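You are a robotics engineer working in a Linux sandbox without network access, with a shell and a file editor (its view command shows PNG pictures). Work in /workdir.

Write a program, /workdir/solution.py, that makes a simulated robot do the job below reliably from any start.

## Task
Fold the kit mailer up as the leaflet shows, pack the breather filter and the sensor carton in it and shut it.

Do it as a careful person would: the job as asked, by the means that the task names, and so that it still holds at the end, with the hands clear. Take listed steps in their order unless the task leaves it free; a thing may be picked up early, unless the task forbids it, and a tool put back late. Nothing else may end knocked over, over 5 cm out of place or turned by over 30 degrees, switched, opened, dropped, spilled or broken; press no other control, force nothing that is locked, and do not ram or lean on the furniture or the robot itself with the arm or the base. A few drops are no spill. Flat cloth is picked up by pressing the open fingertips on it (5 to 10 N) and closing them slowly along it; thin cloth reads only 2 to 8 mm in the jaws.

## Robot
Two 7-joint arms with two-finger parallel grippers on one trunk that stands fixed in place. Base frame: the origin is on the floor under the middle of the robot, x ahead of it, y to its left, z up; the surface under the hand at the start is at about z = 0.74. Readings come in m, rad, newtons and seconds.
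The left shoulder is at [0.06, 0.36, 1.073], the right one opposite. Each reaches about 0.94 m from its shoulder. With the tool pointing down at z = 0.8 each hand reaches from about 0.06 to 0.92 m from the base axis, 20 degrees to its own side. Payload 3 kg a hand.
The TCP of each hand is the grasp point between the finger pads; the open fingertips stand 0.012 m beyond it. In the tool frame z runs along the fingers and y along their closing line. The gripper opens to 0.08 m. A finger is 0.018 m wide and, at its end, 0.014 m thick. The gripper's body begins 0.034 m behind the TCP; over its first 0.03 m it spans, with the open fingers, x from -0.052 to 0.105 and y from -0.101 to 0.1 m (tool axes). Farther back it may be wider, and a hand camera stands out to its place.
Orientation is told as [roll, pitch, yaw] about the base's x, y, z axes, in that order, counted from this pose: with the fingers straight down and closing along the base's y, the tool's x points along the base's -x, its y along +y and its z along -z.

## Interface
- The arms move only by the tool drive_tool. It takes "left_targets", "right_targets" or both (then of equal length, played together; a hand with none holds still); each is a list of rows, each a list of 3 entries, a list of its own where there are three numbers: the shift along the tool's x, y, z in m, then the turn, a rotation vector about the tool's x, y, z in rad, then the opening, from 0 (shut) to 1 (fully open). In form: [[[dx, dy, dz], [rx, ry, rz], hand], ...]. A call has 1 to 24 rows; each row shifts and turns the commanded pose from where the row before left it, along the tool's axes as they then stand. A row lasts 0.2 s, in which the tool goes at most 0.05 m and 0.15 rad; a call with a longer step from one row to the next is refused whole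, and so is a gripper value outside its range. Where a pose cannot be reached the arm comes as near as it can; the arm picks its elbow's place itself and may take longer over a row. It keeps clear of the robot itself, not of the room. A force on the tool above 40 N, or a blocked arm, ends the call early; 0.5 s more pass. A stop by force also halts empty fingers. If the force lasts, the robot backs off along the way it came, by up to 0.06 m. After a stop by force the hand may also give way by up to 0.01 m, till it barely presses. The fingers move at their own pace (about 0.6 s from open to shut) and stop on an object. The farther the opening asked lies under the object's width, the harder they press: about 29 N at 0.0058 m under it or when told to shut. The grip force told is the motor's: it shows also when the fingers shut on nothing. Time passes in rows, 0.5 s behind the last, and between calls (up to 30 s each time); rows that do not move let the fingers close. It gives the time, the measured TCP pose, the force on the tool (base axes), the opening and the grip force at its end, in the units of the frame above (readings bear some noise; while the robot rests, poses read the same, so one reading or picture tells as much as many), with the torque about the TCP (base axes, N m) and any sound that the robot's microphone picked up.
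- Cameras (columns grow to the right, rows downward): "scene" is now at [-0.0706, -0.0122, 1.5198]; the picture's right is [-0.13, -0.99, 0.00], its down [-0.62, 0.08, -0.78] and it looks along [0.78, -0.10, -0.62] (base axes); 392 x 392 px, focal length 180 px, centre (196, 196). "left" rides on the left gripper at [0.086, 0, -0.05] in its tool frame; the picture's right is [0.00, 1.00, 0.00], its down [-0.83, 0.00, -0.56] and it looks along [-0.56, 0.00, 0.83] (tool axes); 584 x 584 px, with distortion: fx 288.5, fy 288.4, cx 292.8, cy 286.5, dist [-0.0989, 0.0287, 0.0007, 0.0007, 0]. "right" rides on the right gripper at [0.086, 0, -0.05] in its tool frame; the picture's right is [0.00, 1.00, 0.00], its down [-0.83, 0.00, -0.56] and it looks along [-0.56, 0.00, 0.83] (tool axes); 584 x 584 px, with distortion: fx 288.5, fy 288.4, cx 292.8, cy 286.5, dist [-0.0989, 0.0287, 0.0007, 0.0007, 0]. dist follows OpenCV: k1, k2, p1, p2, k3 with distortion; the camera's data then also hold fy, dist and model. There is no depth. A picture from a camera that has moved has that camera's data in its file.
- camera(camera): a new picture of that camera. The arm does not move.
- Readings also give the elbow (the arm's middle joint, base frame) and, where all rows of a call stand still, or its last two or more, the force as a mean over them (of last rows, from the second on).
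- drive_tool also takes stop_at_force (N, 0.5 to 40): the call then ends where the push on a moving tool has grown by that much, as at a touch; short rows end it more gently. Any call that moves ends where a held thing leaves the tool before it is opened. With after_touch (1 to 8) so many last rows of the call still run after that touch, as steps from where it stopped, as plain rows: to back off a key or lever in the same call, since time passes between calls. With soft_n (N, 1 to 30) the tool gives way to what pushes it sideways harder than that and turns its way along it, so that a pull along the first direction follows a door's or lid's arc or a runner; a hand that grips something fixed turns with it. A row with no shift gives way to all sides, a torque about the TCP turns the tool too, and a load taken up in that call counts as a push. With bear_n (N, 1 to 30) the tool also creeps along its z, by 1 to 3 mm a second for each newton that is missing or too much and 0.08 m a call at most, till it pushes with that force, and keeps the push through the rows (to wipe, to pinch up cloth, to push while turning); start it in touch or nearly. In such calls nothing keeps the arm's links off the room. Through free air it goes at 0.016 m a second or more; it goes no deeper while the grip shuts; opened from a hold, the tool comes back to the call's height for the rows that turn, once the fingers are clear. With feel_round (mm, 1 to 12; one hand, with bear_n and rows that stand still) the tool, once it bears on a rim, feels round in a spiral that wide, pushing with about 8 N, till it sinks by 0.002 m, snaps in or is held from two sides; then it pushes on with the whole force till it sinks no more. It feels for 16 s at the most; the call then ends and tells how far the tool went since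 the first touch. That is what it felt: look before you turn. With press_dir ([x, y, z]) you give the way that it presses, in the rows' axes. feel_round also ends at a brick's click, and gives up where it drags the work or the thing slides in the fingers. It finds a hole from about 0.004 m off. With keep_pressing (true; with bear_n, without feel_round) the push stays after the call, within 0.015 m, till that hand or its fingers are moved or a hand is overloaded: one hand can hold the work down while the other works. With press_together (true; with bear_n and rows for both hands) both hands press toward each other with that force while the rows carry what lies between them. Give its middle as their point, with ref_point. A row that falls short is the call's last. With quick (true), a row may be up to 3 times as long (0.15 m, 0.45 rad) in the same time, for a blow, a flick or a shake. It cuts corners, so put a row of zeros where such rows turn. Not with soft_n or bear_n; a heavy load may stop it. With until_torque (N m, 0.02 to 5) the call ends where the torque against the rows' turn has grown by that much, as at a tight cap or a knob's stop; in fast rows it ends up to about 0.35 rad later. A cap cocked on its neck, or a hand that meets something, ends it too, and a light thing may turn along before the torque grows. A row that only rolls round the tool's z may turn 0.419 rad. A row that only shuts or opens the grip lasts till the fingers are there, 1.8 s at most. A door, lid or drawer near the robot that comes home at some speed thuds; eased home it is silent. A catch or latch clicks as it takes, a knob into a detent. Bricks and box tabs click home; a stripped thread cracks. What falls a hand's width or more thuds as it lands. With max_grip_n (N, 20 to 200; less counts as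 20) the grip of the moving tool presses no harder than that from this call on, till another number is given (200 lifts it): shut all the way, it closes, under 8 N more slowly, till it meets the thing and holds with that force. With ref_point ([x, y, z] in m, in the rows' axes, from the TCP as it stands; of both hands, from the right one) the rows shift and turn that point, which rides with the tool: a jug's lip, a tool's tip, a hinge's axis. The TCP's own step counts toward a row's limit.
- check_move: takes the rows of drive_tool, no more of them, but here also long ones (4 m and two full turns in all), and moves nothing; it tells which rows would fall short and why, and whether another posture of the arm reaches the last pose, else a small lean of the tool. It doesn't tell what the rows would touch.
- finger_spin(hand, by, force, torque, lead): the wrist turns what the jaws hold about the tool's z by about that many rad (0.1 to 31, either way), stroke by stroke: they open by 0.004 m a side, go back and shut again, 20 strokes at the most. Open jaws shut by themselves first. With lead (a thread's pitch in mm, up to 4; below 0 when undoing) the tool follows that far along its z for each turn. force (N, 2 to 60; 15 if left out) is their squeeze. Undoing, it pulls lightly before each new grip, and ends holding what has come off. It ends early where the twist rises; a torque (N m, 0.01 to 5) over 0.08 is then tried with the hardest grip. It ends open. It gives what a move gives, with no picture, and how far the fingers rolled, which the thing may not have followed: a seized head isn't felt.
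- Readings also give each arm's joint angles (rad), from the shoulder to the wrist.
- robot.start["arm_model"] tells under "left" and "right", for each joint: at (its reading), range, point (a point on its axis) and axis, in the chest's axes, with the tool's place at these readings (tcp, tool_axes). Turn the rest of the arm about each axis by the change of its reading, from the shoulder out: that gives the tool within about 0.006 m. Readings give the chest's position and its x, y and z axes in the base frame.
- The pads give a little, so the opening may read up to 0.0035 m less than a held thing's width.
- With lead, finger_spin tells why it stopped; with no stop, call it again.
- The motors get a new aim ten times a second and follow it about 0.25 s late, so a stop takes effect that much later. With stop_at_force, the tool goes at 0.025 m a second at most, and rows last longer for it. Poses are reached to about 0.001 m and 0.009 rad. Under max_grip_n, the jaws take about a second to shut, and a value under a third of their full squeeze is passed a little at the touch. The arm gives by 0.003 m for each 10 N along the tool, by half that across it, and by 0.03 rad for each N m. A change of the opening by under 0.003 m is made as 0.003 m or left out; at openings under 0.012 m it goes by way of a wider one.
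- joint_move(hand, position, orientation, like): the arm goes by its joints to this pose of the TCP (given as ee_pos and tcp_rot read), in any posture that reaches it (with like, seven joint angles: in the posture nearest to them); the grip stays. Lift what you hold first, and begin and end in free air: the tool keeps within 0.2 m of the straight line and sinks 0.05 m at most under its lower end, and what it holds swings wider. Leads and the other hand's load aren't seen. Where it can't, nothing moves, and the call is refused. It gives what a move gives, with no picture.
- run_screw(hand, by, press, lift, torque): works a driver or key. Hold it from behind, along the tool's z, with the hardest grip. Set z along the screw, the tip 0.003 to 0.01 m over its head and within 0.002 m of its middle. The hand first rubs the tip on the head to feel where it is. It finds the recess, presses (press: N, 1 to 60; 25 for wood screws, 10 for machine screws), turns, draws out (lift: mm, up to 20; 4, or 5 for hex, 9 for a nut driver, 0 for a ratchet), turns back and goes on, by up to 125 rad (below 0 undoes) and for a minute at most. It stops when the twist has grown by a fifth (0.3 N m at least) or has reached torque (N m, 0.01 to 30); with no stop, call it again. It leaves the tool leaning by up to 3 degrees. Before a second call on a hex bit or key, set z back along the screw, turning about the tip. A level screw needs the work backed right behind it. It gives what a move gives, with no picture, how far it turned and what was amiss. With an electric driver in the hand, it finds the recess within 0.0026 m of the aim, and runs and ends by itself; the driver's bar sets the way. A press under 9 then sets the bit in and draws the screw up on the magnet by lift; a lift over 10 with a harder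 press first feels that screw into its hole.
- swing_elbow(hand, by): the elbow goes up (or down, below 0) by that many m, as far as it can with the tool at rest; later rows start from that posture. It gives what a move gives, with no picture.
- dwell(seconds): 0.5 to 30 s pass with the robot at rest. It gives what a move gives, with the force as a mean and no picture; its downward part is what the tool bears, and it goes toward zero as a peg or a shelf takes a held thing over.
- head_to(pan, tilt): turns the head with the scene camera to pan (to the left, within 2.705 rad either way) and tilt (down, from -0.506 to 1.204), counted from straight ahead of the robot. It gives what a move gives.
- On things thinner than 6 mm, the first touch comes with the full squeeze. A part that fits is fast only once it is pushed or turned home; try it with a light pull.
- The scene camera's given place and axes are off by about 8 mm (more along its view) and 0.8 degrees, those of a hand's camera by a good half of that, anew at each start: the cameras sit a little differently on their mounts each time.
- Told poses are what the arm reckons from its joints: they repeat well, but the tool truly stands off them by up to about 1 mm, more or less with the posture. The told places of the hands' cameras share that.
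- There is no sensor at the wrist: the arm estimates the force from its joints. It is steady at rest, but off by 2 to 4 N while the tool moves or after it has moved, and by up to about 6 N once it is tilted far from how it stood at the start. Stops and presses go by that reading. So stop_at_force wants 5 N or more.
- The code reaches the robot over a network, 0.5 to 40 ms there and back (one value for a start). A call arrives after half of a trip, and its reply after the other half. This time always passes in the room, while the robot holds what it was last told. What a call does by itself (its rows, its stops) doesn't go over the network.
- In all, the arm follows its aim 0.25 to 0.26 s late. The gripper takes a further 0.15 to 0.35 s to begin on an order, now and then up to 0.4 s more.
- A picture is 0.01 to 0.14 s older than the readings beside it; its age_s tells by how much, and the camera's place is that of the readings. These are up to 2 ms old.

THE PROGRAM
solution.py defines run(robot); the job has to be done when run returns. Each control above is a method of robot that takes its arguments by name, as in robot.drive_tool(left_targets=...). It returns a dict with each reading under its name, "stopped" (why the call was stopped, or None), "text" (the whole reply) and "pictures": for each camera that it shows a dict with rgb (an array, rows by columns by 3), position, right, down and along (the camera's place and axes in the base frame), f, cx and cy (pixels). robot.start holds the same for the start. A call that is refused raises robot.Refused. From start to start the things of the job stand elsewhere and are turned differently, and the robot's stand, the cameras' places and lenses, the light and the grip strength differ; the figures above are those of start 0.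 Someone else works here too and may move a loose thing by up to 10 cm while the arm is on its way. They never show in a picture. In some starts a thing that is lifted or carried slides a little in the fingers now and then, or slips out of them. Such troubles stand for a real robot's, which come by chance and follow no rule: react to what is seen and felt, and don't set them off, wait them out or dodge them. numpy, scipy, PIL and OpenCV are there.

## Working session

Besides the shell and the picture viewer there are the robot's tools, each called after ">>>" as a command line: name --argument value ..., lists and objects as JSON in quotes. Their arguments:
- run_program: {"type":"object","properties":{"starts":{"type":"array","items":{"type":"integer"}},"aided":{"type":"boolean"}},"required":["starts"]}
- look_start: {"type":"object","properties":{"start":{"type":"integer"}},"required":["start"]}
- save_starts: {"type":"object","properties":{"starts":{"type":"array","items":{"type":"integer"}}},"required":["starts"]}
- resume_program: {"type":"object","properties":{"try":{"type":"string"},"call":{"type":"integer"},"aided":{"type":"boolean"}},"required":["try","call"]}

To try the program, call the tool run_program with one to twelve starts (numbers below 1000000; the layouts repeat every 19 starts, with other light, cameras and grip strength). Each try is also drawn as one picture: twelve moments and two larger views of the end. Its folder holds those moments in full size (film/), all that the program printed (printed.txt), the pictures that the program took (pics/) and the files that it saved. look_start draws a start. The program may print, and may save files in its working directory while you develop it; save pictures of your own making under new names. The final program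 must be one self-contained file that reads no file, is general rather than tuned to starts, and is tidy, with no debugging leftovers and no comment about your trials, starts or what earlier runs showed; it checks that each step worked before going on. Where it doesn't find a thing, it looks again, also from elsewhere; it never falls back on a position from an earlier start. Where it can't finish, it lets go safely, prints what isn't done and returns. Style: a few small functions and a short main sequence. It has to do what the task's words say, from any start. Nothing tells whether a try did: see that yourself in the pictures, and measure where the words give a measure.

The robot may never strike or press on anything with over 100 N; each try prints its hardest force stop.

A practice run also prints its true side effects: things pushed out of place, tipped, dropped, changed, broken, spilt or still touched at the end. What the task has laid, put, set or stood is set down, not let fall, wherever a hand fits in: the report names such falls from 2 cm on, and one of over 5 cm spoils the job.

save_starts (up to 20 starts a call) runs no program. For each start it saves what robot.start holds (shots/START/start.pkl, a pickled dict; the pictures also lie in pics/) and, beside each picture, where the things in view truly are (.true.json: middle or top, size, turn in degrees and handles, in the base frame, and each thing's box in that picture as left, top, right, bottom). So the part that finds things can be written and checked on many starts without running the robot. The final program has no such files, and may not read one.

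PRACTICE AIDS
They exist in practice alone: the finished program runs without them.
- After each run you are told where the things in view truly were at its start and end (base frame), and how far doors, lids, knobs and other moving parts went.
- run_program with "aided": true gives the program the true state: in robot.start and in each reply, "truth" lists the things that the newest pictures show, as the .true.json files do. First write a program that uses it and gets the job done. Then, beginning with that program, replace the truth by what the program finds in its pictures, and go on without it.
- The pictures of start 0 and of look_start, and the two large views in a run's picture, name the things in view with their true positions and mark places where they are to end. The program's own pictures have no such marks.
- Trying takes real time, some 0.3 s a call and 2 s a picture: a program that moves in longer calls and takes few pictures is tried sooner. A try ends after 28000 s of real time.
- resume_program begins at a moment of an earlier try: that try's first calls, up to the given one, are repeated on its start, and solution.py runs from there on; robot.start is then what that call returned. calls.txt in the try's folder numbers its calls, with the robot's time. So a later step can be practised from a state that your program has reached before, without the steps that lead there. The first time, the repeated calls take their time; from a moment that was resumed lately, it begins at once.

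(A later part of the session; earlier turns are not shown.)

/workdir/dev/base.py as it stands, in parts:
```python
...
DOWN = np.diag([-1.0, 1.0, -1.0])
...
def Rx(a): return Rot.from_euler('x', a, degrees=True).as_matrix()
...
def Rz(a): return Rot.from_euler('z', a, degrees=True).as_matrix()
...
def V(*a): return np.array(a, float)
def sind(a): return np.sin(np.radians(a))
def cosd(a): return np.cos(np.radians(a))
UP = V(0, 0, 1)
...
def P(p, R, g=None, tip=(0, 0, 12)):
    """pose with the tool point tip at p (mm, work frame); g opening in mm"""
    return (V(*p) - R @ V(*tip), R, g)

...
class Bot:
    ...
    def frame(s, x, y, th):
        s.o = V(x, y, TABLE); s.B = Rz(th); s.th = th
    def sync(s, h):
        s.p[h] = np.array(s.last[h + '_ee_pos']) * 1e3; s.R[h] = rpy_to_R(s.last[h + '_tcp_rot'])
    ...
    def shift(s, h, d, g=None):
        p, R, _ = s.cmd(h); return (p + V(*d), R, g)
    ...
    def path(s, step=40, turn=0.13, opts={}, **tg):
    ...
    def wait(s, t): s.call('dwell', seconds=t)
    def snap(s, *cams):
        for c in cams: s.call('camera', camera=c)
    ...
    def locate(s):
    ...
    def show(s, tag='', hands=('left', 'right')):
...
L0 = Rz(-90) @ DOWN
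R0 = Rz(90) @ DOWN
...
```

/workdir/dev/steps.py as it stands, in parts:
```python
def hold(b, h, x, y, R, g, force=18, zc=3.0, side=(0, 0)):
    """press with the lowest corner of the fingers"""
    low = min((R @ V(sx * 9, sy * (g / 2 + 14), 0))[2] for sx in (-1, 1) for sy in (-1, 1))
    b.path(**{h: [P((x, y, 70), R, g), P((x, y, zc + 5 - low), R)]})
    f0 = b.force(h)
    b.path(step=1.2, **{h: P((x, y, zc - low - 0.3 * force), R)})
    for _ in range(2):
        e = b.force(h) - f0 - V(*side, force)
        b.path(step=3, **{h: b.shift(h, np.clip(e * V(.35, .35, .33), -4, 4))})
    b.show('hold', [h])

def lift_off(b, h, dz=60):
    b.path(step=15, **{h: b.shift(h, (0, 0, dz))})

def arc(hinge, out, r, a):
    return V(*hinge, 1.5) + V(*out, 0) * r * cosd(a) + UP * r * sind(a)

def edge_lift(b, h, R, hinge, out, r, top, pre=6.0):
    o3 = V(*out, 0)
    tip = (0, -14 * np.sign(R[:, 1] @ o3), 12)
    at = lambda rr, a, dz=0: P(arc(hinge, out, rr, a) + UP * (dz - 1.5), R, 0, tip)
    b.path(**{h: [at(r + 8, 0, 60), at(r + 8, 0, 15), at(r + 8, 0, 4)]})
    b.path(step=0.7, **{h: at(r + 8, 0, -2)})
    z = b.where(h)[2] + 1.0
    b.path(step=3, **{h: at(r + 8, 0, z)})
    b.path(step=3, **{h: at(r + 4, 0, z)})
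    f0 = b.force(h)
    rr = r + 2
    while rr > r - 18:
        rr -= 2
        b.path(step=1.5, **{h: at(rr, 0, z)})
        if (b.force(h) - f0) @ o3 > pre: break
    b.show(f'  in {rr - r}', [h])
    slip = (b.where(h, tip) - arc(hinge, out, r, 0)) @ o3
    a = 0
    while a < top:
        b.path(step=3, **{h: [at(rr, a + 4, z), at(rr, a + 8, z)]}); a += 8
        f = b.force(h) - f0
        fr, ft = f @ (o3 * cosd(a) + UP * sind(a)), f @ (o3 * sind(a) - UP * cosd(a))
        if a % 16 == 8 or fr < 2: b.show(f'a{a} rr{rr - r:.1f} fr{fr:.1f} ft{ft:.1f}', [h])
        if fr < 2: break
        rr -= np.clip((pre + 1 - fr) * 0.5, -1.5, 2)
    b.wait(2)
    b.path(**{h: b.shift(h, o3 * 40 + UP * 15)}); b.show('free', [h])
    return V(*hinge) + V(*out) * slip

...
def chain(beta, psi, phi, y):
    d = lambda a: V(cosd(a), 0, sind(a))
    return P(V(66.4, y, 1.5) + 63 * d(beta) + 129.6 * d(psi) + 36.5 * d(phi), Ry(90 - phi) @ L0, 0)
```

```bash
cd /workdir; ./lg
```

```text
runs/023_start0
located [529.7  50.1] -2.9
6/9s hold  | [0. 1. 1.] -0 t0 | r [16.5 -4.2  8.2] F[ 1. -1. 27.]
17/21s   in -10  | [2. 0. 1.] -0 t0 | l [-139.7   45.9    1.4] F[-16.   2.   3.]
18/22s a8 rr-10.0 fr12.3 ft2.1 fw=5 | [3. 0. 1.] -0 t0 | l [-138.2   46.2    6.8] F[-12.   1.  -2.]
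20/25s a24 rr-10.2 fr12.1 ft6.8 fw=18 | [3. 0. 1.] -1 t0 | l [-134.4   46.3   20.5] F[-13.   3.  -2.]
22/27s a40 rr-10.4 fr15.8 ft6.8 fw=33 | [4. 0. 1.] -1 t0 | l [-126.6   46.4   35.3] F[-16.   1.   4.]
24/30s a56 rr-7.5 fr13.9 ft5.4 fw=49 | [4. 0. 1.] -1 t0 | l [-115.7   46.    48.2] F[-12.   4.   7.]
26/34s free fw=23 | [4. 0. 1.] -1 t0 | l [-151.3   45.2   62.3] F[-0. -1. -1.]
29/38s up fw=32 | [4. 0. 1.] -1 t0 | l [-91.   55.1  28.3] F[-4. -2. -1.]
30/40s up fw=59 | [4. 0. 1.] -1 t0 | l [-74.5  54.9  48.5] F[-11.   0.  10.]
   hands (7, (1, 0)) 3
   hands (4, (0, 1)) 4
31/41s up fw=87 | [4. 0. 1.] -1 t0 | l [-60.6  55.5  43.8] F[-4. -2.  1.]
33/44s pinched fw=89 | [4. 0. 1.] -1 t0 | l [-63.1  55.4  43.7] F[-0. -2.  0.] | r [18.9 -5.2  8.4] F[ 6. -1. 25.]
0.0029 29.4
   hands (-4, (0, 0)) 0
located [534.6  50.6] -2.9
41/53s carried fw=89 | [ 1. -0.  2.] 0 t0 | l [-67.4  54.7  44.2] F[-0. -1.  0.] | r [ -94.2 -347.7  199.5] F[ 1. -1. -0.]
45/61s hold fw=88 | [ 1. -0.  2.] 0 t0 | r [110.5 -19.4   8.3] F[-1.  1. 24.]
48/64s over bw=2 fw=123 | [ 1. -0.  4.] 0 t2 | l [-27.3  55.9  41.6] F[-5. -0.  1.] | r [110.7 -19.4   8.3] F[-0.  1. 23.]
49/67s over fw=145 lfe=-16 | [ 2. -0.  1.] 0 t0 | l [-11.   55.5  28.5] F[-16.   6.  23.] | r [111.1 -19.3   8.3] F[ 2.  2. 21.]
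52/76s free fw=88 lfe=-20 | [ 2. -0.  2.] 0 t0 | l [-61.7  55.6 128. ] F[-0.  0. -1.] | r [111.1 -19.3   8.3] F[ 0.  1. 23.]
located [451.   29.2] 11.7
59/86s hold fw=88 | [1. 1. 2.] 0 t0 | r [170.1   0.7   6.7] F[-3.  0. 25.]
70/98s   in -8.0 fw=88 tf=2 | [-0. -1.  2.] 0 t0 | l [326.9  32.3   2.3] F[16. -2. -2.]
71/100s a8 rr-8.0 fr13.6 ft5.3 fw=88 tf=7 | [-1. -1.  2.] 0 t0 | l [325.6  32.9   7.8] F[15.  1. -2.]
73/102s a24 rr-8.0 fr10.1 ft6.6 fw=88 tf=23 | [-1. -1.  2.] 0 t0 | l [322.4  32.5  22.4] F[13.  2. -0.]
75/105s a40 rr-9.3 fr11.4 ft6.1 fw=88 tf=38 | [-1. -1.  2.] 0 t0 | l [314.8  32.9  35.6] F[14. -0.  4.]
77/108s a56 rr-10.8 fr13.3 ft5.9 fw=88 tf=53 | [-1. -1.  2.] 0 t0 | l [304.5  32.4  45.6] F[13.  2.  9.]
79/112s free fw=88 tf=26 | [-1. -1.  2.] 0 t0 | l [338.7  30.4  52.8] F[ 0. -0. -1.]
82/116s up fw=88 tf=32 | [-1. -1.  2.] 0 t0 | l [281.1  33.1  22.3] F[ 4.  5. -2.]
   hands (3, (0, 1)) 3
   hands (0, (1, 0)) 5
83/118s up fw=88 tf=60 | [-1. -1.  2.] 0 t0 | l [266.9  33.   40. ] F[7. 3. 1.]
   hands (-1, (1, 0)) 0
   hands (-7, (1, 0)) 3
   hands (-9, (1, 0)) 4
84/121s up fw=88 tf=86 | [-1. -1.  2.] 0 t0 | l [257.1  33.   38.4] F[7. 5. 4.]
   hands (-5, (1, 0)) 0
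   hands (-5, (1, 0)) 0
86/122s pinched fw=88 tf=89 | [-1. -1.  2.] 0 t0 | l [257.9  32.7  37.6] F[-2.  5.  5.] | r [169.5   0.8   6.8] F[-5.  1. 25.]
0.0029 28.8
```

```bash
cd /workdir; cat > dev/e7.py <<'E'
def main(b):
    b.frame(450.3, 28.5, 11.8)
    b.path(step=15, right=b.shift('right', (-25, 0, 60)))
    b.path(right=P((-28, -30, 100), DOWN, 80))
    hold(b, 'right', -28, -30, DOWN, 80, 22); b.snap('scene')
    y = 32.7
    def go(tag, *pts):
        b.path(step=10, left=[chain(*p, y) for p in pts]); b.show(tag)
    go('30', *[(a, a, 90 - a / 4) for a in range(5, 31, 5)])
    go('60', *[(a, a, 90 - a / 4) for a in range(35, 61, 5)])
    go('80', *[(a, a, 90 - a / 4) for a in range(65, 81, 5)])
    b.wait(2); b.snap('scene')
    go('back', *[(a, a, 70 - (80 - a) / 4) for a in range(75, 19, -5)])
    go('z20', (27, 17, 55), (34, 14, 55))
    go('z30', (42, 12, 55))
    go('z40', (50, 10, 55))
    go('z50', (60, 10, 55))
    go('z60', (70, 10, 55))
    b.snap('scene')
E
./mk e7
```

```text
(no output)
```

>>> resume_program --try "023_start0" --call 87 --aided true

```text
start 0: the program ran to its end; ended at 123 s after 4 calls; force stops 0; side effects: sk box flap is still touched; picture: runs/024_start0/film.png
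truly, at the start (base frame, m): kit mailer middle [0.53, 0.05, 0.741], turned -93.0 degrees; breather filter middle [0.686, 0.25, 0.76], turned 163.0 degrees; kit mailer inside top [0.534, 0.05, 0.743], turned -93.0 degrees; sensor carton middle [0.662, -0.178, 0.754], turned 0.0 degrees; kit mailer right back ear middle [0.62, -0.089, 0.741], turned to 0.0 degrees (shut 90.0, open 0.0); kit mailer right inner wall middle [0.519, -0.159, 0.741], turned to 0.0 degrees (shut 90.0, open 0.0); kit mailer right wall top middle [0.521, -0.124, 0.741], turned to 0.0 degrees (shut 90.0, open 0.0); kit mailer right lid wing middle [0.72, -0.08, 0.741], turned to 0.0 degrees (shut 90.0, open 0.0); kit mailer right outer wall middle [0.523, -0.09, 0.741], turned to 0.0 degrees (shut 90.0, open 0.0); kit mailer left front ear middle [0.44, 0.19, 0.741], turned to -0.0 degrees (shut 90.0, open 0.0); kit mailer left outer wall middle [0.537, 0.19, 0.741], turned to 0.0 degrees (shut 90.0, open 0.0); kit mailer left wall top middle [0.538, 0.225, 0.741], turned to 0.0 degrees (shut 90.0, open 0.0); kit mailer left inner wall middle [0.54, 0.259, 0.741], turned to 0.0 degrees (shut 90.0, open 0.0); kit mailer back wall middle [0.628, 0.045, 0.741], turned to -0.0 degrees (shut 90.0, open 0.0); kit mailer right front ear middle [0.426, -0.08, 0.741], turned to -0.0 degrees (shut 90.0, open 0.0); kit mailer lid middle [0.724, 0.041, 0.741], turned to -0.0 degrees (shut 90.0, open 0.0)
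truly, at the end (base frame, m): kit mailer middle [0.449, 0.028, 0.742], turned -78.0 degrees; breather filter middle [0.686, 0.25, 0.76], turned 163.0 degrees; kit mailer inside top [0.453, 0.028, 0.743], turned -78.0 degrees; sensor carton middle [0.662, -0.178, 0.754], turned 0.0 degrees; kit mailer tuck flap middle [0.703, 0.081, 0.77], turned to 88.7 degrees (shut 90.0, open 0.0); kit mailer lid middle [0.64, 0.068, 0.741], turned to 0.0 degrees (shut 90.0, open 0.0); kit mailer back wall middle [0.545, 0.048, 0.742], turned to -0.0 degrees (shut 90.0, open 0.0); kit mailer left lid wing middle [0.616, 0.186, 0.742], turned to 0.1 degrees (shut 90.0, open 0.0); kit mailer right lid wing middle [0.666, -0.05, 0.742], turned to 0.1 degrees (shut 90.0, open 0.0); kit mailer right back ear middle [0.572, -0.085, 0.742], turned to 0.0 degrees (shut 90.0, open 0.0); kit mailer left back ear middle [0.516, 0.179, 0.742], turned to 0.1 degrees (shut 90.0, open 0.0); kit mailer right outer wall middle [0.478, -0.109, 0.742], turned to 0.1 degrees (shut 90.0, open 0.0); kit mailer left outer wall middle [0.42, 0.165, 0.742], turned to 0.1 degrees (shut 90.0, open 0.0); kit mailer front wall middle [0.383, 0.014, 0.773], turned to 88.1 degrees (shut 90.0, open 0.0); kit mailer right wall top middle [0.485, -0.144, 0.742], turned to -0.1 degrees (shut 90.0, open 0.0); kit mailer left wall top middle [0.413, 0.199, 0.742], turned to -0.1 degrees (shut 90.0, open 0.0)
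truly, parts that move: kit mailer right back ear turns from 90 (shut) to 0 (open) degrees: 0 at the start, 0 to 0 on the way, 0 at the end; kit mailer right inner wall turns from 90 (shut) to 0 (open) degrees: 0 at the start, -0.1 to 0 on the way, -0.1 at the end; kit mailer right wall top turns from 90 (shut) to 0 (open) degrees: 0 at the start, -0.1 to 0 on the way, -0.1 at the end; kit mailer right lid wing turns from 90 (shut) to 0 (open) degrees: 0 at the start, 0 to 0.1 on the way, 0.1 at the end; kit mailer right outer wall turns from 90 (shut) to 0 (open) degrees: 0 at the start, 0 to 0.2 on the way, 0.1 at the end; kit mailer left front ear turns from 90 (shut) to 0 (open) degrees: -0 at the start, -45.4 to -0 on the way, -19.5 at the end; kit mailer left outer wall turns from 90 (shut) to 0 (open) degrees: 0 at the start, 0 to 0.1 on the way, 0.1 at the end; kit mailer left wall top turns from 90 (shut) to 0 (open) degrees: 0 at the start, -0.1 to 0 on the way, -0.1 at the end
```

```bash
cd /workdir; ./lg
```

```text
runs/024_start0
   ! right hand out of reach, approached as far as the arm can: row 2 (row 2: the arm would meet the other arm; short by 0.004 m and 0.0 rad)
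1/123s OFF right 57 fw=88 tf=89 | [-1. -0.  2.] 0 t0 | l [258.3  30.4  37.6] F[-0.  0.  5.] | r [161.   -2.1  12. ] F[ 0.  1. -1.]
```

```bash
cd /workdir; python3 - <<'E'
s=open('dev/e7.py').read()
s=s.replace("b.path(step=15, right=b.shift('right', (-25, 0, 60)))","b.path(step=15, right=[b.shift('right', (-10, -10, 10)), b.shift('right', (-55, -70, 20)), b.shift('right', (-70, -90, 90))])")
open('dev/e7.py','w').write(s)
E
./mk e7
```

```text
(no output)
```

>>> resume_program --try "023_start0" --call 87 --aided true

```text
start 0: the program ran to its end; ended at 128 s after 6 calls; force stops 1, the hardest at 108 N; side effects: sk box is still touched; sk box flap is still touched; picture: runs/025_start0/film.png
truly, at the start (base frame, m): kit mailer middle [0.53, 0.05, 0.741], turned -93.0 degrees; breather filter middle [0.686, 0.25, 0.76], turned 163.0 degrees; kit mailer inside top [0.534, 0.05, 0.743], turned -93.0 degrees; sensor carton middle [0.662, -0.178, 0.754], turned 0.0 degrees; kit mailer right back ear middle [0.62, -0.089, 0.741], turned to 0.0 degrees (shut 90.0, open 0.0); kit mailer right inner wall middle [0.519, -0.159, 0.741], turned to 0.0 degrees (shut 90.0, open 0.0); kit mailer right wall top middle [0.521, -0.124, 0.741], turned to 0.0 degrees (shut 90.0, open 0.0); kit mailer right lid wing middle [0.72, -0.08, 0.741], turned to 0.0 degrees (shut 90.0, open 0.0); kit mailer right outer wall middle [0.523, -0.09, 0.741], turned to 0.0 degrees (shut 90.0, open 0.0); kit mailer left front ear middle [0.44, 0.19, 0.741], turned to -0.0 degrees (shut 90.0, open 0.0); kit mailer left outer wall middle [0.537, 0.19, 0.741], turned to 0.0 degrees (shut 90.0, open 0.0); kit mailer left wall top middle [0.538, 0.225, 0.741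], turned to 0.0 degrees (shut 90.0, open 0.0); kit mailer left inner wall middle [0.54, 0.259, 0.741], turned to 0.0 degrees (shut 90.0, open 0.0); kit mailer back wall middle [0.628, 0.045, 0.741], turned to -0.0 degrees (shut 90.0, open 0.0); kit mailer right front ear middle [0.426, -0.08, 0.741], turned to -0.0 degrees (shut 90.0, open 0.0); kit mailer lid middle [0.724, 0.041, 0.741], turned to -0.0 degrees (shut 90.0, open 0.0)
truly, at the end (base frame, m): kit mailer middle [0.449, 0.028, 0.741], turned -78.0 degrees; sensor carton middle [0.662, -0.178, 0.754], turned 0.0 degrees; kit mailer tuck flap middle [0.704, 0.081, 0.77], turned to 88.7 degrees (shut 90.0, open 0.0); kit mailer front wall middle [0.383, 0.014, 0.773], turned to 88.1 degrees (shut 90.0, open 0.0); kit mailer lid middle [0.64, 0.068, 0.742], turned to 0.0 degrees (shut 90.0, open 0.0); kit mailer right outer wall middle [0.478, -0.109, 0.742], turned to 0.1 degrees (shut 90.0, open 0.0); kit mailer right front ear middle [0.401, -0.119, 0.771], turned to -19.5 degrees (shut 90.0, open 0.0); kit mailer left lid wing middle [0.616, 0.186, 0.742], turned to 0.1 degrees (shut 90.0, open 0.0); kit mailer back wall middle [0.546, 0.048, 0.741], turned to -0.0 degrees (shut 90.0, open 0.0); kit mailer right wall top middle [0.486, -0.143, 0.742], turned to -0.1 degrees (shut 90.0, open 0.0); kit mailer right back ear middle [0.572, -0.084, 0.742], turned to 0.0 degrees (shut 90.0, open 0.0); kit mailer right lid wing middle [0.666, -0.05, 0.742], turned to 0.1 degrees (shut 90.0, open 0.0); kit mailer left front ear middle [0.346, 0.142, 0.771], turned to -19.5 degrees (shut 90.0, open 0.0); kit mailer left outer wall middle [0.421, 0.165, 0.742], turned to 0.1 degrees (shut 90.0, open 0.0);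 kit mailer right inner wall middle [0.493, -0.177, 0.742], turned to -0.1 degrees (shut 90.0, open 0.0); kit mailer left back ear middle [0.516, 0.18, 0.742], turned to 0.1 degrees (shut 90.0, open 0.0)
truly, parts that move: kit mailer right back ear turns from 90 (shut) to 0 (open) degrees: 0 at the start, 0 to 0 on the way, 0 at the end; kit mailer right inner wall turns from 90 (shut) to 0 (open) degrees: 0 at the start, -0.1 to 0 on the way, -0.1 at the end; kit mailer right wall top turns from 90 (shut) to 0 (open) degrees: 0 at the start, -0.1 to 0 on the way, -0.1 at the end; kit mailer right lid wing turns from 90 (shut) to 0 (open) degrees: 0 at the start, 0 to 0.1 on the way, 0.1 at the end; kit mailer right outer wall turns from 90 (shut) to 0 (open) degrees: 0 at the start, 0 to 0.1 on the way, 0.1 at the end; kit mailer left front ear turns from 90 (shut) to 0 (open) degrees: -0 at the start, -19.5 to -0 on the way, -19.5 at the end; kit mailer left outer wall turns from 90 (shut) to 0 (open) degrees: 0 at the start, 0 to 0.1 on the way, 0.1 at the end; kit mailer left wall top turns from 90 (shut) to 0 (open) degrees: 0 at the start, -0.1 to 0 on the way, -0.1 at the end
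```

```bash
cd /workdir; ./lg
```

```text
runs/025_start0
   hands (4, (0, 0)) 0
   ! stopped in row 3 (right hand): the force on the tool passed its limit at 108 N (the readings are from after the stop); the commanded pose is now the measured one
3/128s STOP fw=88 lfe=-20 rfe=-20 tf=89 | [-1. -0.  1.] 0 t0 | l [258.7  30.9  37.7] F[ 1. -0.  2.] | r [-29.7 -33.2   3.5] F[-2.  1.  2.]
```

```bash
cd /workdir; python3 - <<'E'
s=open('dev/e7.py').read()
s=s.replace("    b.path(right=P((-28","    b.sync('right')\n    b.path(right=P((-28")
open('dev/e7.py','w').write(s)
s=open('dev/steps.py').read()
s=s.replace("""P((x, y, zc + 5 - low), R)]})
""","""P((x, y, zc + 18 - low), R)]})
    b.path(step=5, **{h: P((x, y, zc + 4 - low), R)})
""")
open('dev/steps.py','w').write(s)
E
./mk e7
```

```text
(no output)
```

>>> resume_program --try "023_start0" --call 87 --aided true

```text
start 0: the program ran to its end; ended at 152 s after 20 calls; force stops 1, the hardest at 40 N; side effects: sk box is still touched; sk box flap is still touched; picture: runs/026_start0/film.png
truly, at the start (base frame, m): kit mailer middle [0.53, 0.05, 0.741], turned -93.0 degrees; breather filter middle [0.686, 0.25, 0.76], turned 163.0 degrees; kit mailer inside top [0.534, 0.05, 0.743], turned -93.0 degrees; sensor carton middle [0.662, -0.178, 0.754], turned 0.0 degrees; kit mailer right back ear middle [0.62, -0.089, 0.741], turned to 0.0 degrees (shut 90.0, open 0.0); kit mailer right inner wall middle [0.519, -0.159, 0.741], turned to 0.0 degrees (shut 90.0, open 0.0); kit mailer right wall top middle [0.521, -0.124, 0.741], turned to 0.0 degrees (shut 90.0, open 0.0); kit mailer right lid wing middle [0.72, -0.08, 0.741], turned to 0.0 degrees (shut 90.0, open 0.0); kit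 mailer right outer wall middle [0.523, -0.09, 0.741], turned to 0.0 degrees (shut 90.0, open 0.0); kit mailer left front ear middle [0.44, 0.19, 0.741], turned to -0.0 degrees (shut 90.0, open 0.0); kit mailer left outer wall middle [0.537, 0.19, 0.741], turned to 0.0 degrees (shut 90.0, open 0.0); kit mailer left wall top middle [0.538, 0.225, 0.741], turned to 0.0 degrees (shut 90.0, open 0.0); kit mailer left inner wall middle [0.54, 0.259, 0.741], turned to 0.0 degrees (shut 90.0, open 0.0); kit mailer back wall middle [0.628, 0.045, 0.741], turned to -0.0 degrees (shut 90.0, open 0.0); kit mailer right front ear middle [0.426, -0.08, 0.741], turned to -0.0 degrees (shut 90.0, open 0.0); kit mailer lid middle [0.724, 0.041, 0.741], turned to -0.0 degrees (shut 90.0, open 0.0)
truly, at the end (base frame, m): kit mailer middle [0.448, 0.025, 0.741], turned -78.0 degrees; breather filter middle [0.686, 0.25, 0.76], turned 163.0 degrees; kit mailer inside top [0.452, 0.026, 0.743], turned -78.0 degrees; sensor carton middle [0.662, -0.178, 0.754], turned 0.0 degrees; kit mailer tuck flap middle [0.7, 0.081, 0.844], turned to 32.2 degrees (shut 90.0, open 0.0); kit mailer front wall middle [0.382, 0.011, 0.773], turned to 88.0 degrees (shut 90.0, open 0.0); kit mailer lid middle [0.627, 0.065, 0.794], turned to -0.1 degrees (shut 90.0, open 0.0); kit mailer right outer wall middle [0.478, -0.111, 0.742], turned to 0.1 degrees (shut 90.0, open 0.0); kit mailer right front ear middle [0.401, -0.121, 0.771], turned to -19.5 degrees (shut 90.0, open 0.0); kit mailer back wall middle [0.541, 0.046, 0.754], turned to 24.2 degrees (shut 90.0, open 0.0); kit mailer left lid wing middle [0.602, 0.183, 0.794], turned to 0.1 degrees (shut 90.0, open 0.0); kit mailer right wall top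 middle [0.486, -0.145, 0.742], turned to -0.1 degrees (shut 90.0, open 0.0); kit mailer right back ear middle [0.569, -0.086, 0.754], turned to 0.0 degrees (shut 90.0, open 0.0); kit mailer left front ear middle [0.344, 0.139, 0.771], turned to -19.5 degrees (shut 90.0, open 0.0); kit mailer left outer wall middle [0.418, 0.162, 0.742], turned to 0.1 degrees (shut 90.0, open 0.0); kit mailer right inner wall middle [0.493, -0.179, 0.742], turned to -0.1 degrees (shut 90.0, open 0.0)
truly, parts that move: kit mailer right back ear turns from 90 (shut) to 0 (open) degrees: 0 at the start, 0 to 0 on the way, 0 at the end; kit mailer right inner wall turns from 90 (shut) to 0 (open) degrees: 0 at the start, -0.1 to 0 on the way, -0.1 at the end; kit mailer right wall top turns from 90 (shut) to 0 (open) degrees: 0 at the start, -0.1 to 0 on the way, -0.1 at the end; kit mailer right lid wing turns from 90 (shut) to 0 (open) degrees: 0 at the start, 0 to 0.1 on the way, 0.1 at the end; kit mailer right outer wall turns from 90 (shut) to 0 (open) degrees: 0 at the start, 0 to 0.1 on the way, 0.1 at the end; kit mailer left front ear turns from 90 (shut) to 0 (open) degrees: -0 at the start, -19.5 to -0 on the way, -19.5 at the end; kit mailer left outer wall turns from 90 (shut) to 0 (open) degrees: 0 at the start, 0 to 0.1 on the way, 0.1 at the end; kit mailer left wall top turns from 90 (shut) to 0 (open) degrees: 0 at the start, -0.1 to 0 on the way, -0.1 at the end
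```

```bash
cd /workdir; ./lg
```

```text
runs/026_start0
   hands (4, (0, 0)) 0
7/133s hold fw=88 lfe=-20 rfe=-20 tf=89 | [-1. -1.  1.] 0 t0 | r [-27.5 -29.7   3.1] F[-1.  1. 19.]
9/137s 30 bw=22 fw=88 lfe=-20 lid=11 rfe=-20 tf=49 | [-1. -1.  1.] 0 t0 | l [236.9  29.4 132.1] F[ 0. -1. -3.] | r [-27.2 -29.8   3.1] F[-1.  0. 19.]
10/140s 60 bw=53 fw=88 lfe=-20 lid=10 rfe=-20 tf=14 | [-1. -1.  2.] 0 t0 | l [171.9  29.3 202.2] F[ 2.  1. -2.] | r [-27.2 -29.9   3.1] F[-1. -0. 19.]
11/142s 80 bw=73 fw=88 lfe=-20 lid=9 rfe=-20 tf=-11 | [-1. -2.  1.] 0 t0 | l [112.2  29.6 224.8] F[ 3.  2. -0.] | r [-27.3 -30.    3.1] F[-1.  0. 19.]
   ! left hand out of reach, approached as far as the arm can: row 24 (row 24: the arm is stretched; short by 0.008 m and 0.017 rad)
14/150s back bw=22 fw=88 lfe=-20 rfe=-20 tf=34 | [-2. -2.  1.] 0 t0 | l [263.   31.4 104. ] F[ 2. -2.  2.] | r [-28.2 -30.3   3.3] F[-2. -1. 20.]
15/150s z20 bw=22 fw=88 lfe=-20 rfe=-20 tf=34 | [-2. -2.  1.] 0 t0 | l [262.3  31.5 105.2] F[6. 0. 3.] | r [-28.4 -30.3   3.3] F[-2. -1. 19.]
16/151s z30 bw=24 fw=88 lfe=-20 rfe=-20 tf=33 | [-2. -2.  1.] 0 t0 | l [259.7  32.  109.5] F[ 7. -0.  4.] | r [-28.6 -30.4   3.3] F[-3. -1. 20.]
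   ! stopped in row 1 (right hand): the force on the tool passed its limit at 40 N (the readings are from after the stop); the commanded pose is now the measured one
17/152s STOP bw=24 fw=88 lfe=-20 rfe=-20 tf=32 | [-3. -3.  1.] 0 t0 | l [258.7  32.  109.8] F[-1. -1.  0.] | r [-28.6 -30.8   3.5] F[-0.  0. -1.]
```

```bash
cd /workdir; python3 - <<'E'
s=open('dev/steps.py').read()
s=s.replace("def edge_lift(b, h, R, hinge, out, r, top, pre=6.0):","def edge_lift(b, h, R, hinge, out, r, top, pre=6.0, da=8):")
s=s.replace("at(rr, a + 4, z), at(rr, a + 8, z)]}); a += 8","at(rr, a + da / 2, z), at(rr, a + da, z)]}); a += da")
s=s.replace("if a % 16 == 8 or fr < 2","if a % (2 * da) == da or fr < 1").replace("if fr < 2: break","if fr < 1: break")
s+='''
SIDE = {'left': 1, 'right': -1}
OUT = {'left': L0, 'right': R0}
def fold_ear(b, h, back, top=145):
    s = SIDE[h]; k = 1 if back else -1
    def at(e, dz=0):
        d, n = V(-k * sind(e), s * cosd(e), 0), V(k * cosd(e), s * sind(e), 0)
        R = DOWN
        if back:
            turn = np.clip(e, 0, 90); tilt = 25 - 17 * turn / 90
            R = Rz(s * turn) @ Rx(-s * tilt) @ OUT[h]
        reach = 1.5 + 9 * abs(R[:, 0] @ n) + 14 * abs(R[:, 1] @ n)
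        rho = np.interp(e, [30, 90], [50, 42])
        return P(V(k * 66.4, s * 105, 38 + dz) + rho * d + reach * n, R, 0)
    e0 = -12 if back else -35
    p, R, _ = at(e0)
    b.path(**{h: [(p + V(0, s * 35, 75), R, 0), (p, R, 0)]})
    b.path(step=10, **{h: [at(e) for e in np.arange(e0, 91, 7)]}); b.show('ear90')
    b.path(step=8, **{h: [at(e) for e in np.linspace(95, top, 8)]}); b.show('ear')
    b.wait(4)
    b.path(step=15, **{h: [at(e) for e in np.linspace(top, 75, 6)] + [at(70, 45)]}); b.show('ear free')

def roll_side(b, h, x=0):
    s = SIDE[h]; out = (0, s); o3 = V(0, s, 0)
    hinge = edge_lift(b, h, DOWN, (x, s * 108.2), out, 129.8, 56, 7, 4)
    face = lambda p: P(p, DOWN, 0, (0, -14 * s, 12))
    pts = []
    for a in np.arange(15, 90.1, 2.5):
        k = max(0, a - 55) / 35
        pts.append(face(arc(hinge, out, 128.5, a) + o3 * 1.5 * sind(a) - UP * (12 + k * 10)))
    b.path(**{h: [face(arc(hinge, out, 145, 22)), face(arc(hinge, out, 135, 8))]})
    for i in range(0, len(pts), 11):
        b.path(step=8, **{h: pts[i:i + 11]}); b.show('up')
    return hinge

def roll_over(b, h, hinge):
    s = SIDE[h]; out = (0, s); o3 = V(0, s, 0)
    face = lambda p, g=0: P(p, DOWN, g, (0, -(14 + g / 2) * s, 12))
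    at = lambda a: arc(hinge, out, np.interp(a, [90, 180], [44, 54]), a) + UP * 63 + 1.5 * V(0, s * sind(a), -cosd(a))
    for a0 in (90, 120, 150):
        b.path(step=6, **{h: [face(at(a)) for a in range(a0 + 5, a0 + 31, 5)]}); b.show('over')
    b.snap(h, 'scene')
'''
open('dev/steps.py','w').write(s)
E
cat > dev/e7.py <<'E'
def main(b):
    b.frame(450.3, 28.5, 11.8)
    b.path(step=15, right=[b.shift('right', (-10, -10, 10)), b.shift('right', (-55, -70, 20)), b.shift('right', (-70, -90, 90))])
    b.sync('right')
    b.path(right=P((-15, -30, 100), DOWN, 80))
    hold(b, 'right', -15, -30, DOWN, 80, 22); b.snap('scene')
    y = 31
    def go(tag, *pts):
        b.path(step=15, left=[chain(*p, y) for p in pts]); b.show(tag)
    go('45', *[(a, a, 90 - a / 4) for a in range(5, 46, 5)])
    go('88', *[(a, a, 90 - a / 4) for a in range(48, 89, 5)])
    b.path(step=2, left=b.shift('left', (0, 0, -4))); b.show('pressed')
    lift_off(b, 'right', 80); b.show('holder off')
    b.path(right=P((-60, -170, 120), DOWN, 0)); b.snap('scene'); b.locate()
    fold_ear(b, 'right', False)
    b.path(right=P((0, -230, 130), R0, 0))
    fold_ear(b, 'right', True)
    b.snap('scene', 'right')
E
./mk e7
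```

```text
(no output)
```

>>> resume_program --try "023_start0" --call 87 --aided true

```text
start 0: the program ran to its end; ended at 127 s after 5 calls; force stops 0; side effects: sk box flap is still touched; picture: runs/027_start0/film.png
truly, at the start (base frame, m): kit mailer middle [0.53, 0.05, 0.741], turned -93.0 degrees; breather filter middle [0.686, 0.25, 0.76], turned 163.0 degrees; kit mailer inside top [0.534, 0.05, 0.743], turned -93.0 degrees; sensor carton middle [0.662, -0.178, 0.754], turned 0.0 degrees; kit mailer right back ear middle [0.62, -0.089, 0.741], turned to 0.0 degrees (shut 90.0, open 0.0); kit mailer right inner wall middle [0.519, -0.159, 0.741], turned to 0.0 degrees (shut 90.0, open 0.0); kit mailer right wall top middle [0.521, -0.124, 0.741], turned to 0.0 degrees (shut 90.0, open 0.0); kit mailer right lid wing middle [0.72, -0.08, 0.741], turned to 0.0 degrees (shut 90.0, open 0.0); kit mailer right outer wall middle [0.523, -0.09, 0.741], turned to 0.0 degrees (shut 90.0, open 0.0); kit mailer left front ear middle [0.44, 0.19, 0.741], turned to -0.0 degrees (shut 90.0, open 0.0); kit mailer left outer wall middle [0.537, 0.19, 0.741], turned to 0.0 degrees (shut 90.0, open 0.0); kit mailer left wall top middle [0.538, 0.225, 0.741], turned to 0.0 degrees (shut 90.0, open 0.0); kit mailer left inner wall middle [0.54, 0.259, 0.741], turned to 0.0 degrees (shut 90.0, open 0.0); kit mailer back wall middle [0.628, 0.045, 0.741], turned to -0.0 degrees (shut 90.0, open 0.0); kit mailer right front ear middle [0.426, -0.08, 0.741], turned to -0.0 degrees (shut 90.0, open 0.0); kit mailer lid middle [0.724, 0.041, 0.741], turned to -0.0 degrees (shut 90.0, open 0.0)
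truly, at the end (base frame, m): kit mailer middle [0.449, 0.027, 0.742], turned -78.0 degrees; kit mailer inside top [0.453, 0.028, 0.743], turned -78.0 degrees; sensor carton middle [0.662, -0.178, 0.754], turned 0.0 degrees; kit mailer tuck flap middle [0.704, 0.081, 0.77], turned to 88.6 degrees (shut 90.0, open 0.0); kit mailer lid middle [0.64, 0.067, 0.741], turned to 0.0 degrees (shut 90.0, open 0.0); kit mailer front wall middle [0.383, 0.013, 0.773], turned to 88.1 degrees (shut 90.0, open 0.0); kit mailer left lid wing middle [0.616, 0.185, 0.742], turned to 0.1 degrees (shut 90.0, open 0.0); kit mailer right front ear middle [0.401, -0.119, 0.771], turned to -19.5 degrees (shut 90.0, open 0.0); kit mailer right outer wall middle [0.478, -0.11, 0.742], turned to 0.1 degrees (shut 90.0, open 0.0); kit mailer back wall middle [0.545, 0.047, 0.742], turned to -0.0 degrees (shut 90.0, open 0.0); kit mailer right back ear middle [0.572, -0.085, 0.742], turned to 0.0 degrees (shut 90.0, open 0.0); kit mailer right lid wing middle [0.666, -0.051, 0.742], turned to 0.1 degrees (shut 90.0, open 0.0); kit mailer right wall top middle [0.486, -0.144, 0.742], turned to -0.1 degrees (shut 90.0, open 0.0); kit mailer left back ear middle [0.516, 0.179, 0.742], turned to 0.1 degrees (shut 90.0, open 0.0); kit mailer right inner wall middle [0.493, -0.178, 0.742], turned to -0.1 degrees (shut 90.0, open 0.0); kit mailer left front ear middle [0.346, 0.141, 0.771], turned to -19.5 degrees (shut 90.0, open 0.0)
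truly, parts that move: kit mailer right back ear turns from 90 (shut) to 0 (open) degrees: 0 at the start, 0 to 0 on the way, 0 at the end; kit mailer right inner wall turns from 90 (shut) to 0 (open) degrees: 0 at the start, -0.1 to 0 on the way, -0.1 at the end; kit mailer right wall top turns from 90 (shut) to 0 (open) degrees: 0 at the start, -0.1 to 0 on the way, -0.1 at the end; kit mailer right lid wing turns from 90 (shut) to 0 (open) degrees: 0 at the start, 0 to 0.1 on the way, 0.1 at the end; kit mailer right outer wall turns from 90 (shut) to 0 (open) degrees: 0 at the start, 0 to 0.1 on the way, 0.1 at the end; kit mailer left front ear turns from 90 (shut) to 0 (open) degrees: -0 at the start, -19.5 to -0 on the way, -19.5 at the end; kit mailer left outer wall turns from 90 (shut) to 0 (open) degrees: 0 at the start, 0 to 0.1 on the way, 0.1 at the end; kit mailer left wall top turns from 90 (shut) to 0 (open) degrees: 0 at the start, -0.1 to 0 on the way, -0.1 at the end
```

```bash
cd /workdir; ./lg
```

```text
runs/027_start0
   hands (4, (0, 0)) 0
   ! right hand out of reach, approached as far as the arm can: row 4 (row 4: the arm would meet the other arm; short by 0.021 m and 0.07 rad)
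2/127s OFF right 20 fw=88 lfe=-20 rfe=-20 tf=89 | [-2. -1.  2.] 0 t0 | l [258.4  30.1  37.6] F[-1. -1.  6.] | r [  3.3 -39.9  97.5] F[ 0. -0. -1.]
```

```bash
cd /workdir; ls; ls dev runs; cat dev/base.py
```

```text
dev
lg
mk
pics
runs
shots
solution.py
start0
dev:
base.py
e1.py
e2.py
e3.py
e4.py
e5.py
e6.py
e7.py
geo.py
mont.py
steps.py

runs:
002_start0
003_start0
004_start0
005_start0
006_start0
007_start0
008_start0
009_start0
010_start0
011_start0
012_start0
013_start0
014_start0
015_start0
016_start0
017_start0
018_start0
019_start0
020_start0
021_start0
022_start0
023_start0
024_start0
025_start0
026_start0
027_start0
import numpy as np, cv2
from scipy.spatial.transform import Rotation as Rot

DOWN = np.diag([-1.0, 1.0, -1.0])
TABLE = 740.0
def Rx(a): return Rot.from_euler('x', a, degrees=True).as_matrix()
def Ry(a): return Rot.from_euler('y', a, degrees=True).as_matrix()
def Rz(a): return Rot.from_euler('z', a, degrees=True).as_matrix()
def rpy_to_R(rpy): return Rot.from_euler('xyz', rpy).as_matrix() @ DOWN
def V(*a): return np.array(a, float)
def sind(a): return np.sin(np.radians(a))
def cosd(a): return np.cos(np.radians(a))
UP = V(0, 0, 1)
np.set_printoptions(suppress=True)
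def log(*a):
    with open('log.txt', 'a') as f: print(*a, file=f)

def P(p, R, g=None, tip=(0, 0, 12)):
    """pose with the tool point tip at p (mm, work frame); g opening in mm"""
    return (V(*p) - R @ V(*tip), R, g)

def hand_boxes(g):
    B = [((0, 0, 34 - 68 - 39), (22, 102, 39)), ((0, 0, -135), (42, 42, 35)), ((90, 0, -68), (17, 13, 17)), ((50, 0, -88), (28, 6, 12))]
    for sy in (-1, 1): B += [((0, sy * (g / 2 + 7), 3), (9, 7, 9)), ((0, sy * (g / 2 + 16), -20), (10, 10, 14))]
    return [(V(*c), V(*e)) for c, e in B]
GRID = np.array(np.meshgrid(*[np.linspace(-1, 1, 9)] * 3)).reshape(3, -1).T
GRID = GRID[np.abs(GRID).max(1) > .99]
def hand_gap(a, b):
    best = (1e9, None)
    for (p, R, g), (q, S, k) in ((a, b), (b, a)):
        for i, (c, e) in enumerate(hand_boxes(g)):
            pts = ((GRID * e + c) @ R.T + p - q) @ S
            for j, (c2, e2) in enumerate(hand_boxes(k)):
                d = np.abs(pts - c2) - e2
                d = (np.linalg.norm(np.maximum(d, 0), axis=1) + np.minimum(d.max(1), 0)).min()
                if d < best[0]: best = (round(d), (i, j))
    return best

class Stop(Exception): pass
class Bot:
    def __init__(s, robot):
        s.r = robot
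        s.last = robot.start
        s.p = {}; s.R = {}; s.g = {}
        s.n = 0
        for h in ('left', 'right'):
            s.sync(h)
            s.g[h] = min(80, s.last[h + '_gripper_width'] * 1e3)
            if s.last[h + '_gripper_force'] > 10: s.g[h] = 0
        s.o = V(0, 0, TABLE); s.B = np.eye(3)
    def call(s, name, **kw):
        s.n += 1
        r = getattr(s.r, name)(**kw)
        s.last = {**s.last, **r}
        return r
    def frame(s, x, y, th):
        s.o = V(x, y, TABLE); s.B = Rz(th); s.th = th
    def sync(s, h):
        s.p[h] = np.array(s.last[h + '_ee_pos']) * 1e3; s.R[h] = rpy_to_R(s.last[h + '_tcp_rot'])
    def where(s, h, tip=(0, 0, 12)):
        p = np.array(s.last[h + '_ee_pos']) * 1e3; R = rpy_to_R(s.last[h + '_tcp_rot'])
        return s.B.T @ (p + R @ V(*tip) - s.o)
    def cmd(s, h):
        return s.B.T @ (s.p[h] - s.o), s.B.T @ s.R[h], s.g[h]
    def force(s, h): return s.B.T @ s.last[h + '_wrist_force']
    def shift(s, h, d, g=None):
        p, R, _ = s.cmd(h); return (p + V(*d), R, g)
    def rows(s, h, p, R, g, n):
        out = []
        p0, R0 = s.p[h], s.R[h]
        rv = Rot.from_matrix(R0.T @ R).as_rotvec() / n
        Rk = R0
        for k in range(n):
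            out.append([(Rk.T @ (p - p0) / n / 1e3).tolist(), rv.tolist(), g / 80])
            Rk = Rk @ Rot.from_rotvec(rv).as_matrix()
        s.p[h], s.R[h], s.g[h] = p, R, g
        return out
    def path(s, step=40, turn=0.13, opts={}, **tg):
        tg = {h: (v if isinstance(v, list) else [v]) for h, v in tg.items()}
        N = max(len(v) for v in tg.values())
        rows = {h + '_targets': [] for h in tg}
        for k in range(N):
            n = 1; T = {}
            for h, v in tg.items():
                p, R, g = v[min(k, len(v) - 1)]
                p, R = s.o + s.B @ p, s.B @ R
                g = s.g[h] if g is None else g
                T[h] = (p, R, g)
                n = max(n, int(np.ceil(np.linalg.norm(p - s.p[h]) / step - 1e-6)), int(np.ceil(Rot.from_matrix(s.R[h].T @ R).magnitude() / turn - 1e-6)))
            for h in T: rows[h + '_targets'] += s.rows(h, *T[h], n)
            if k == N - 1 or k % 3 == 0:
                gap = hand_gap(*[(s.p[h], s.R[h], s.g[h]) for h in ('left', 'right')])
                if gap[0] < 8: log('   hands', gap, k)
        n = len(next(iter(rows.values())))
        for i in range(0, n, 24):
            s.call('drive_tool', **{k: v[i:i + 24] for k, v in rows.items()}, **opts)
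            notes = [l for l in s.last['text'].split('\n') if not l.startswith(('left_', 'right_', 'clock', 'chest', 'head', 'left joints', 'right joints', 'stops so far'))]
            if notes: log('   !', *[n[:200] for n in notes])
            if s.last['stopped']:
                s.show('STOP'); s.snap('scene', 'left', 'right'); raise Stop
        for h in tg:
            e = np.linalg.norm(np.array(s.last[h + '_ee_pos']) * 1e3 - s.p[h])
            if e > 18:
                s.show(f'OFF {h} {e:.0f}'); s.snap('scene', 'left', 'right'); raise Stop
        return True
    def grip(s, h, g, **opts):
        p, R, _ = s.cmd(h); s.path(opts=opts, **{h: (p, R, g)})
    def wait(s, t): s.call('dwell', seconds=t)
    def snap(s, *cams):
        for c in cams: s.call('camera', camera=c)
    def things(s):
        T = s.last.get('truth') or []
        if isinstance(T, dict): T = T['things']
        return {t['name']: t for t in T}
    def locate(s):
        T = s.things(); m = T['kit mailer']; th = m['yaw'] + 90
        L = []
        for n, t in T.items():
            k = {'left outer wall': (0, 108.2), 'right outer wall': (0, -108.2), 'back wall': (66.4, 0), 'front wall': (-66.4, 0)}.get(n[11:])
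            if k: L.append((V(*k), V(*t['pivot'][:2]) * 1e3))
        L.append((V(0, 0), V(*m['centre'][:2]) * 1e3))
        A = np.array([a for a, _ in L]); W = np.array([w for _, w in L])
        if len(L) > 2:
            a = A - A.mean(0); w = W - W.mean(0)
            th = np.degrees(np.arctan2((a[:, 0] * w[:, 1] - a[:, 1] * w[:, 0]).sum(), (a * w).sum()))
        c = W.mean(0) - Rz(th)[:2, :2] @ A.mean(0)
        s.frame(*c, th); log('located', c.round(1), round(th, 1))
    def show(s, tag='', hands=('left', 'right')):
        T = s.things()
        ab = lambda n: ''.join(w[0] for w in n.split()[2:]) if n != 'kit mailer lid' else 'lid'
        txt = ' '.join(sorted(f"{ab(n)}={t['now']:.0f}" for n, t in T.items() if 'now' in t and abs(t['now']) > 1.5))
        if 'kit mailer' in T:
            m = T['kit mailer']
            c = s.B.T @ (V(*m['centre']) * 1e3 - s.o)
            txt += f" | {c.round(0)} {m['yaw'] + 90 - s.th:.0f} t{m['tilt']}"
        for h in hands:
            txt += f" | {h[0]} {s.where(h).round(1)} F{s.force(h).round(0)}"
        log(f'{s.n}/{s.last["clock"]:.0f}s', tag, txt)

L0 = Rz(-90) @ DOWN
R0 = Rz(90) @ DOWN

def run(robot):
    try: main(Bot(robot))
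    except Stop: pass
def park(b, *hands):
    o, th = b.o.copy(), b.th
    b.frame(0, 0, 0)
    b.path(**{h: P((430, 330, 200), L0) if h == 'left' else P((430, -330, 200), R0) for h in hands})
    b.frame(o[0], o[1], th)
```

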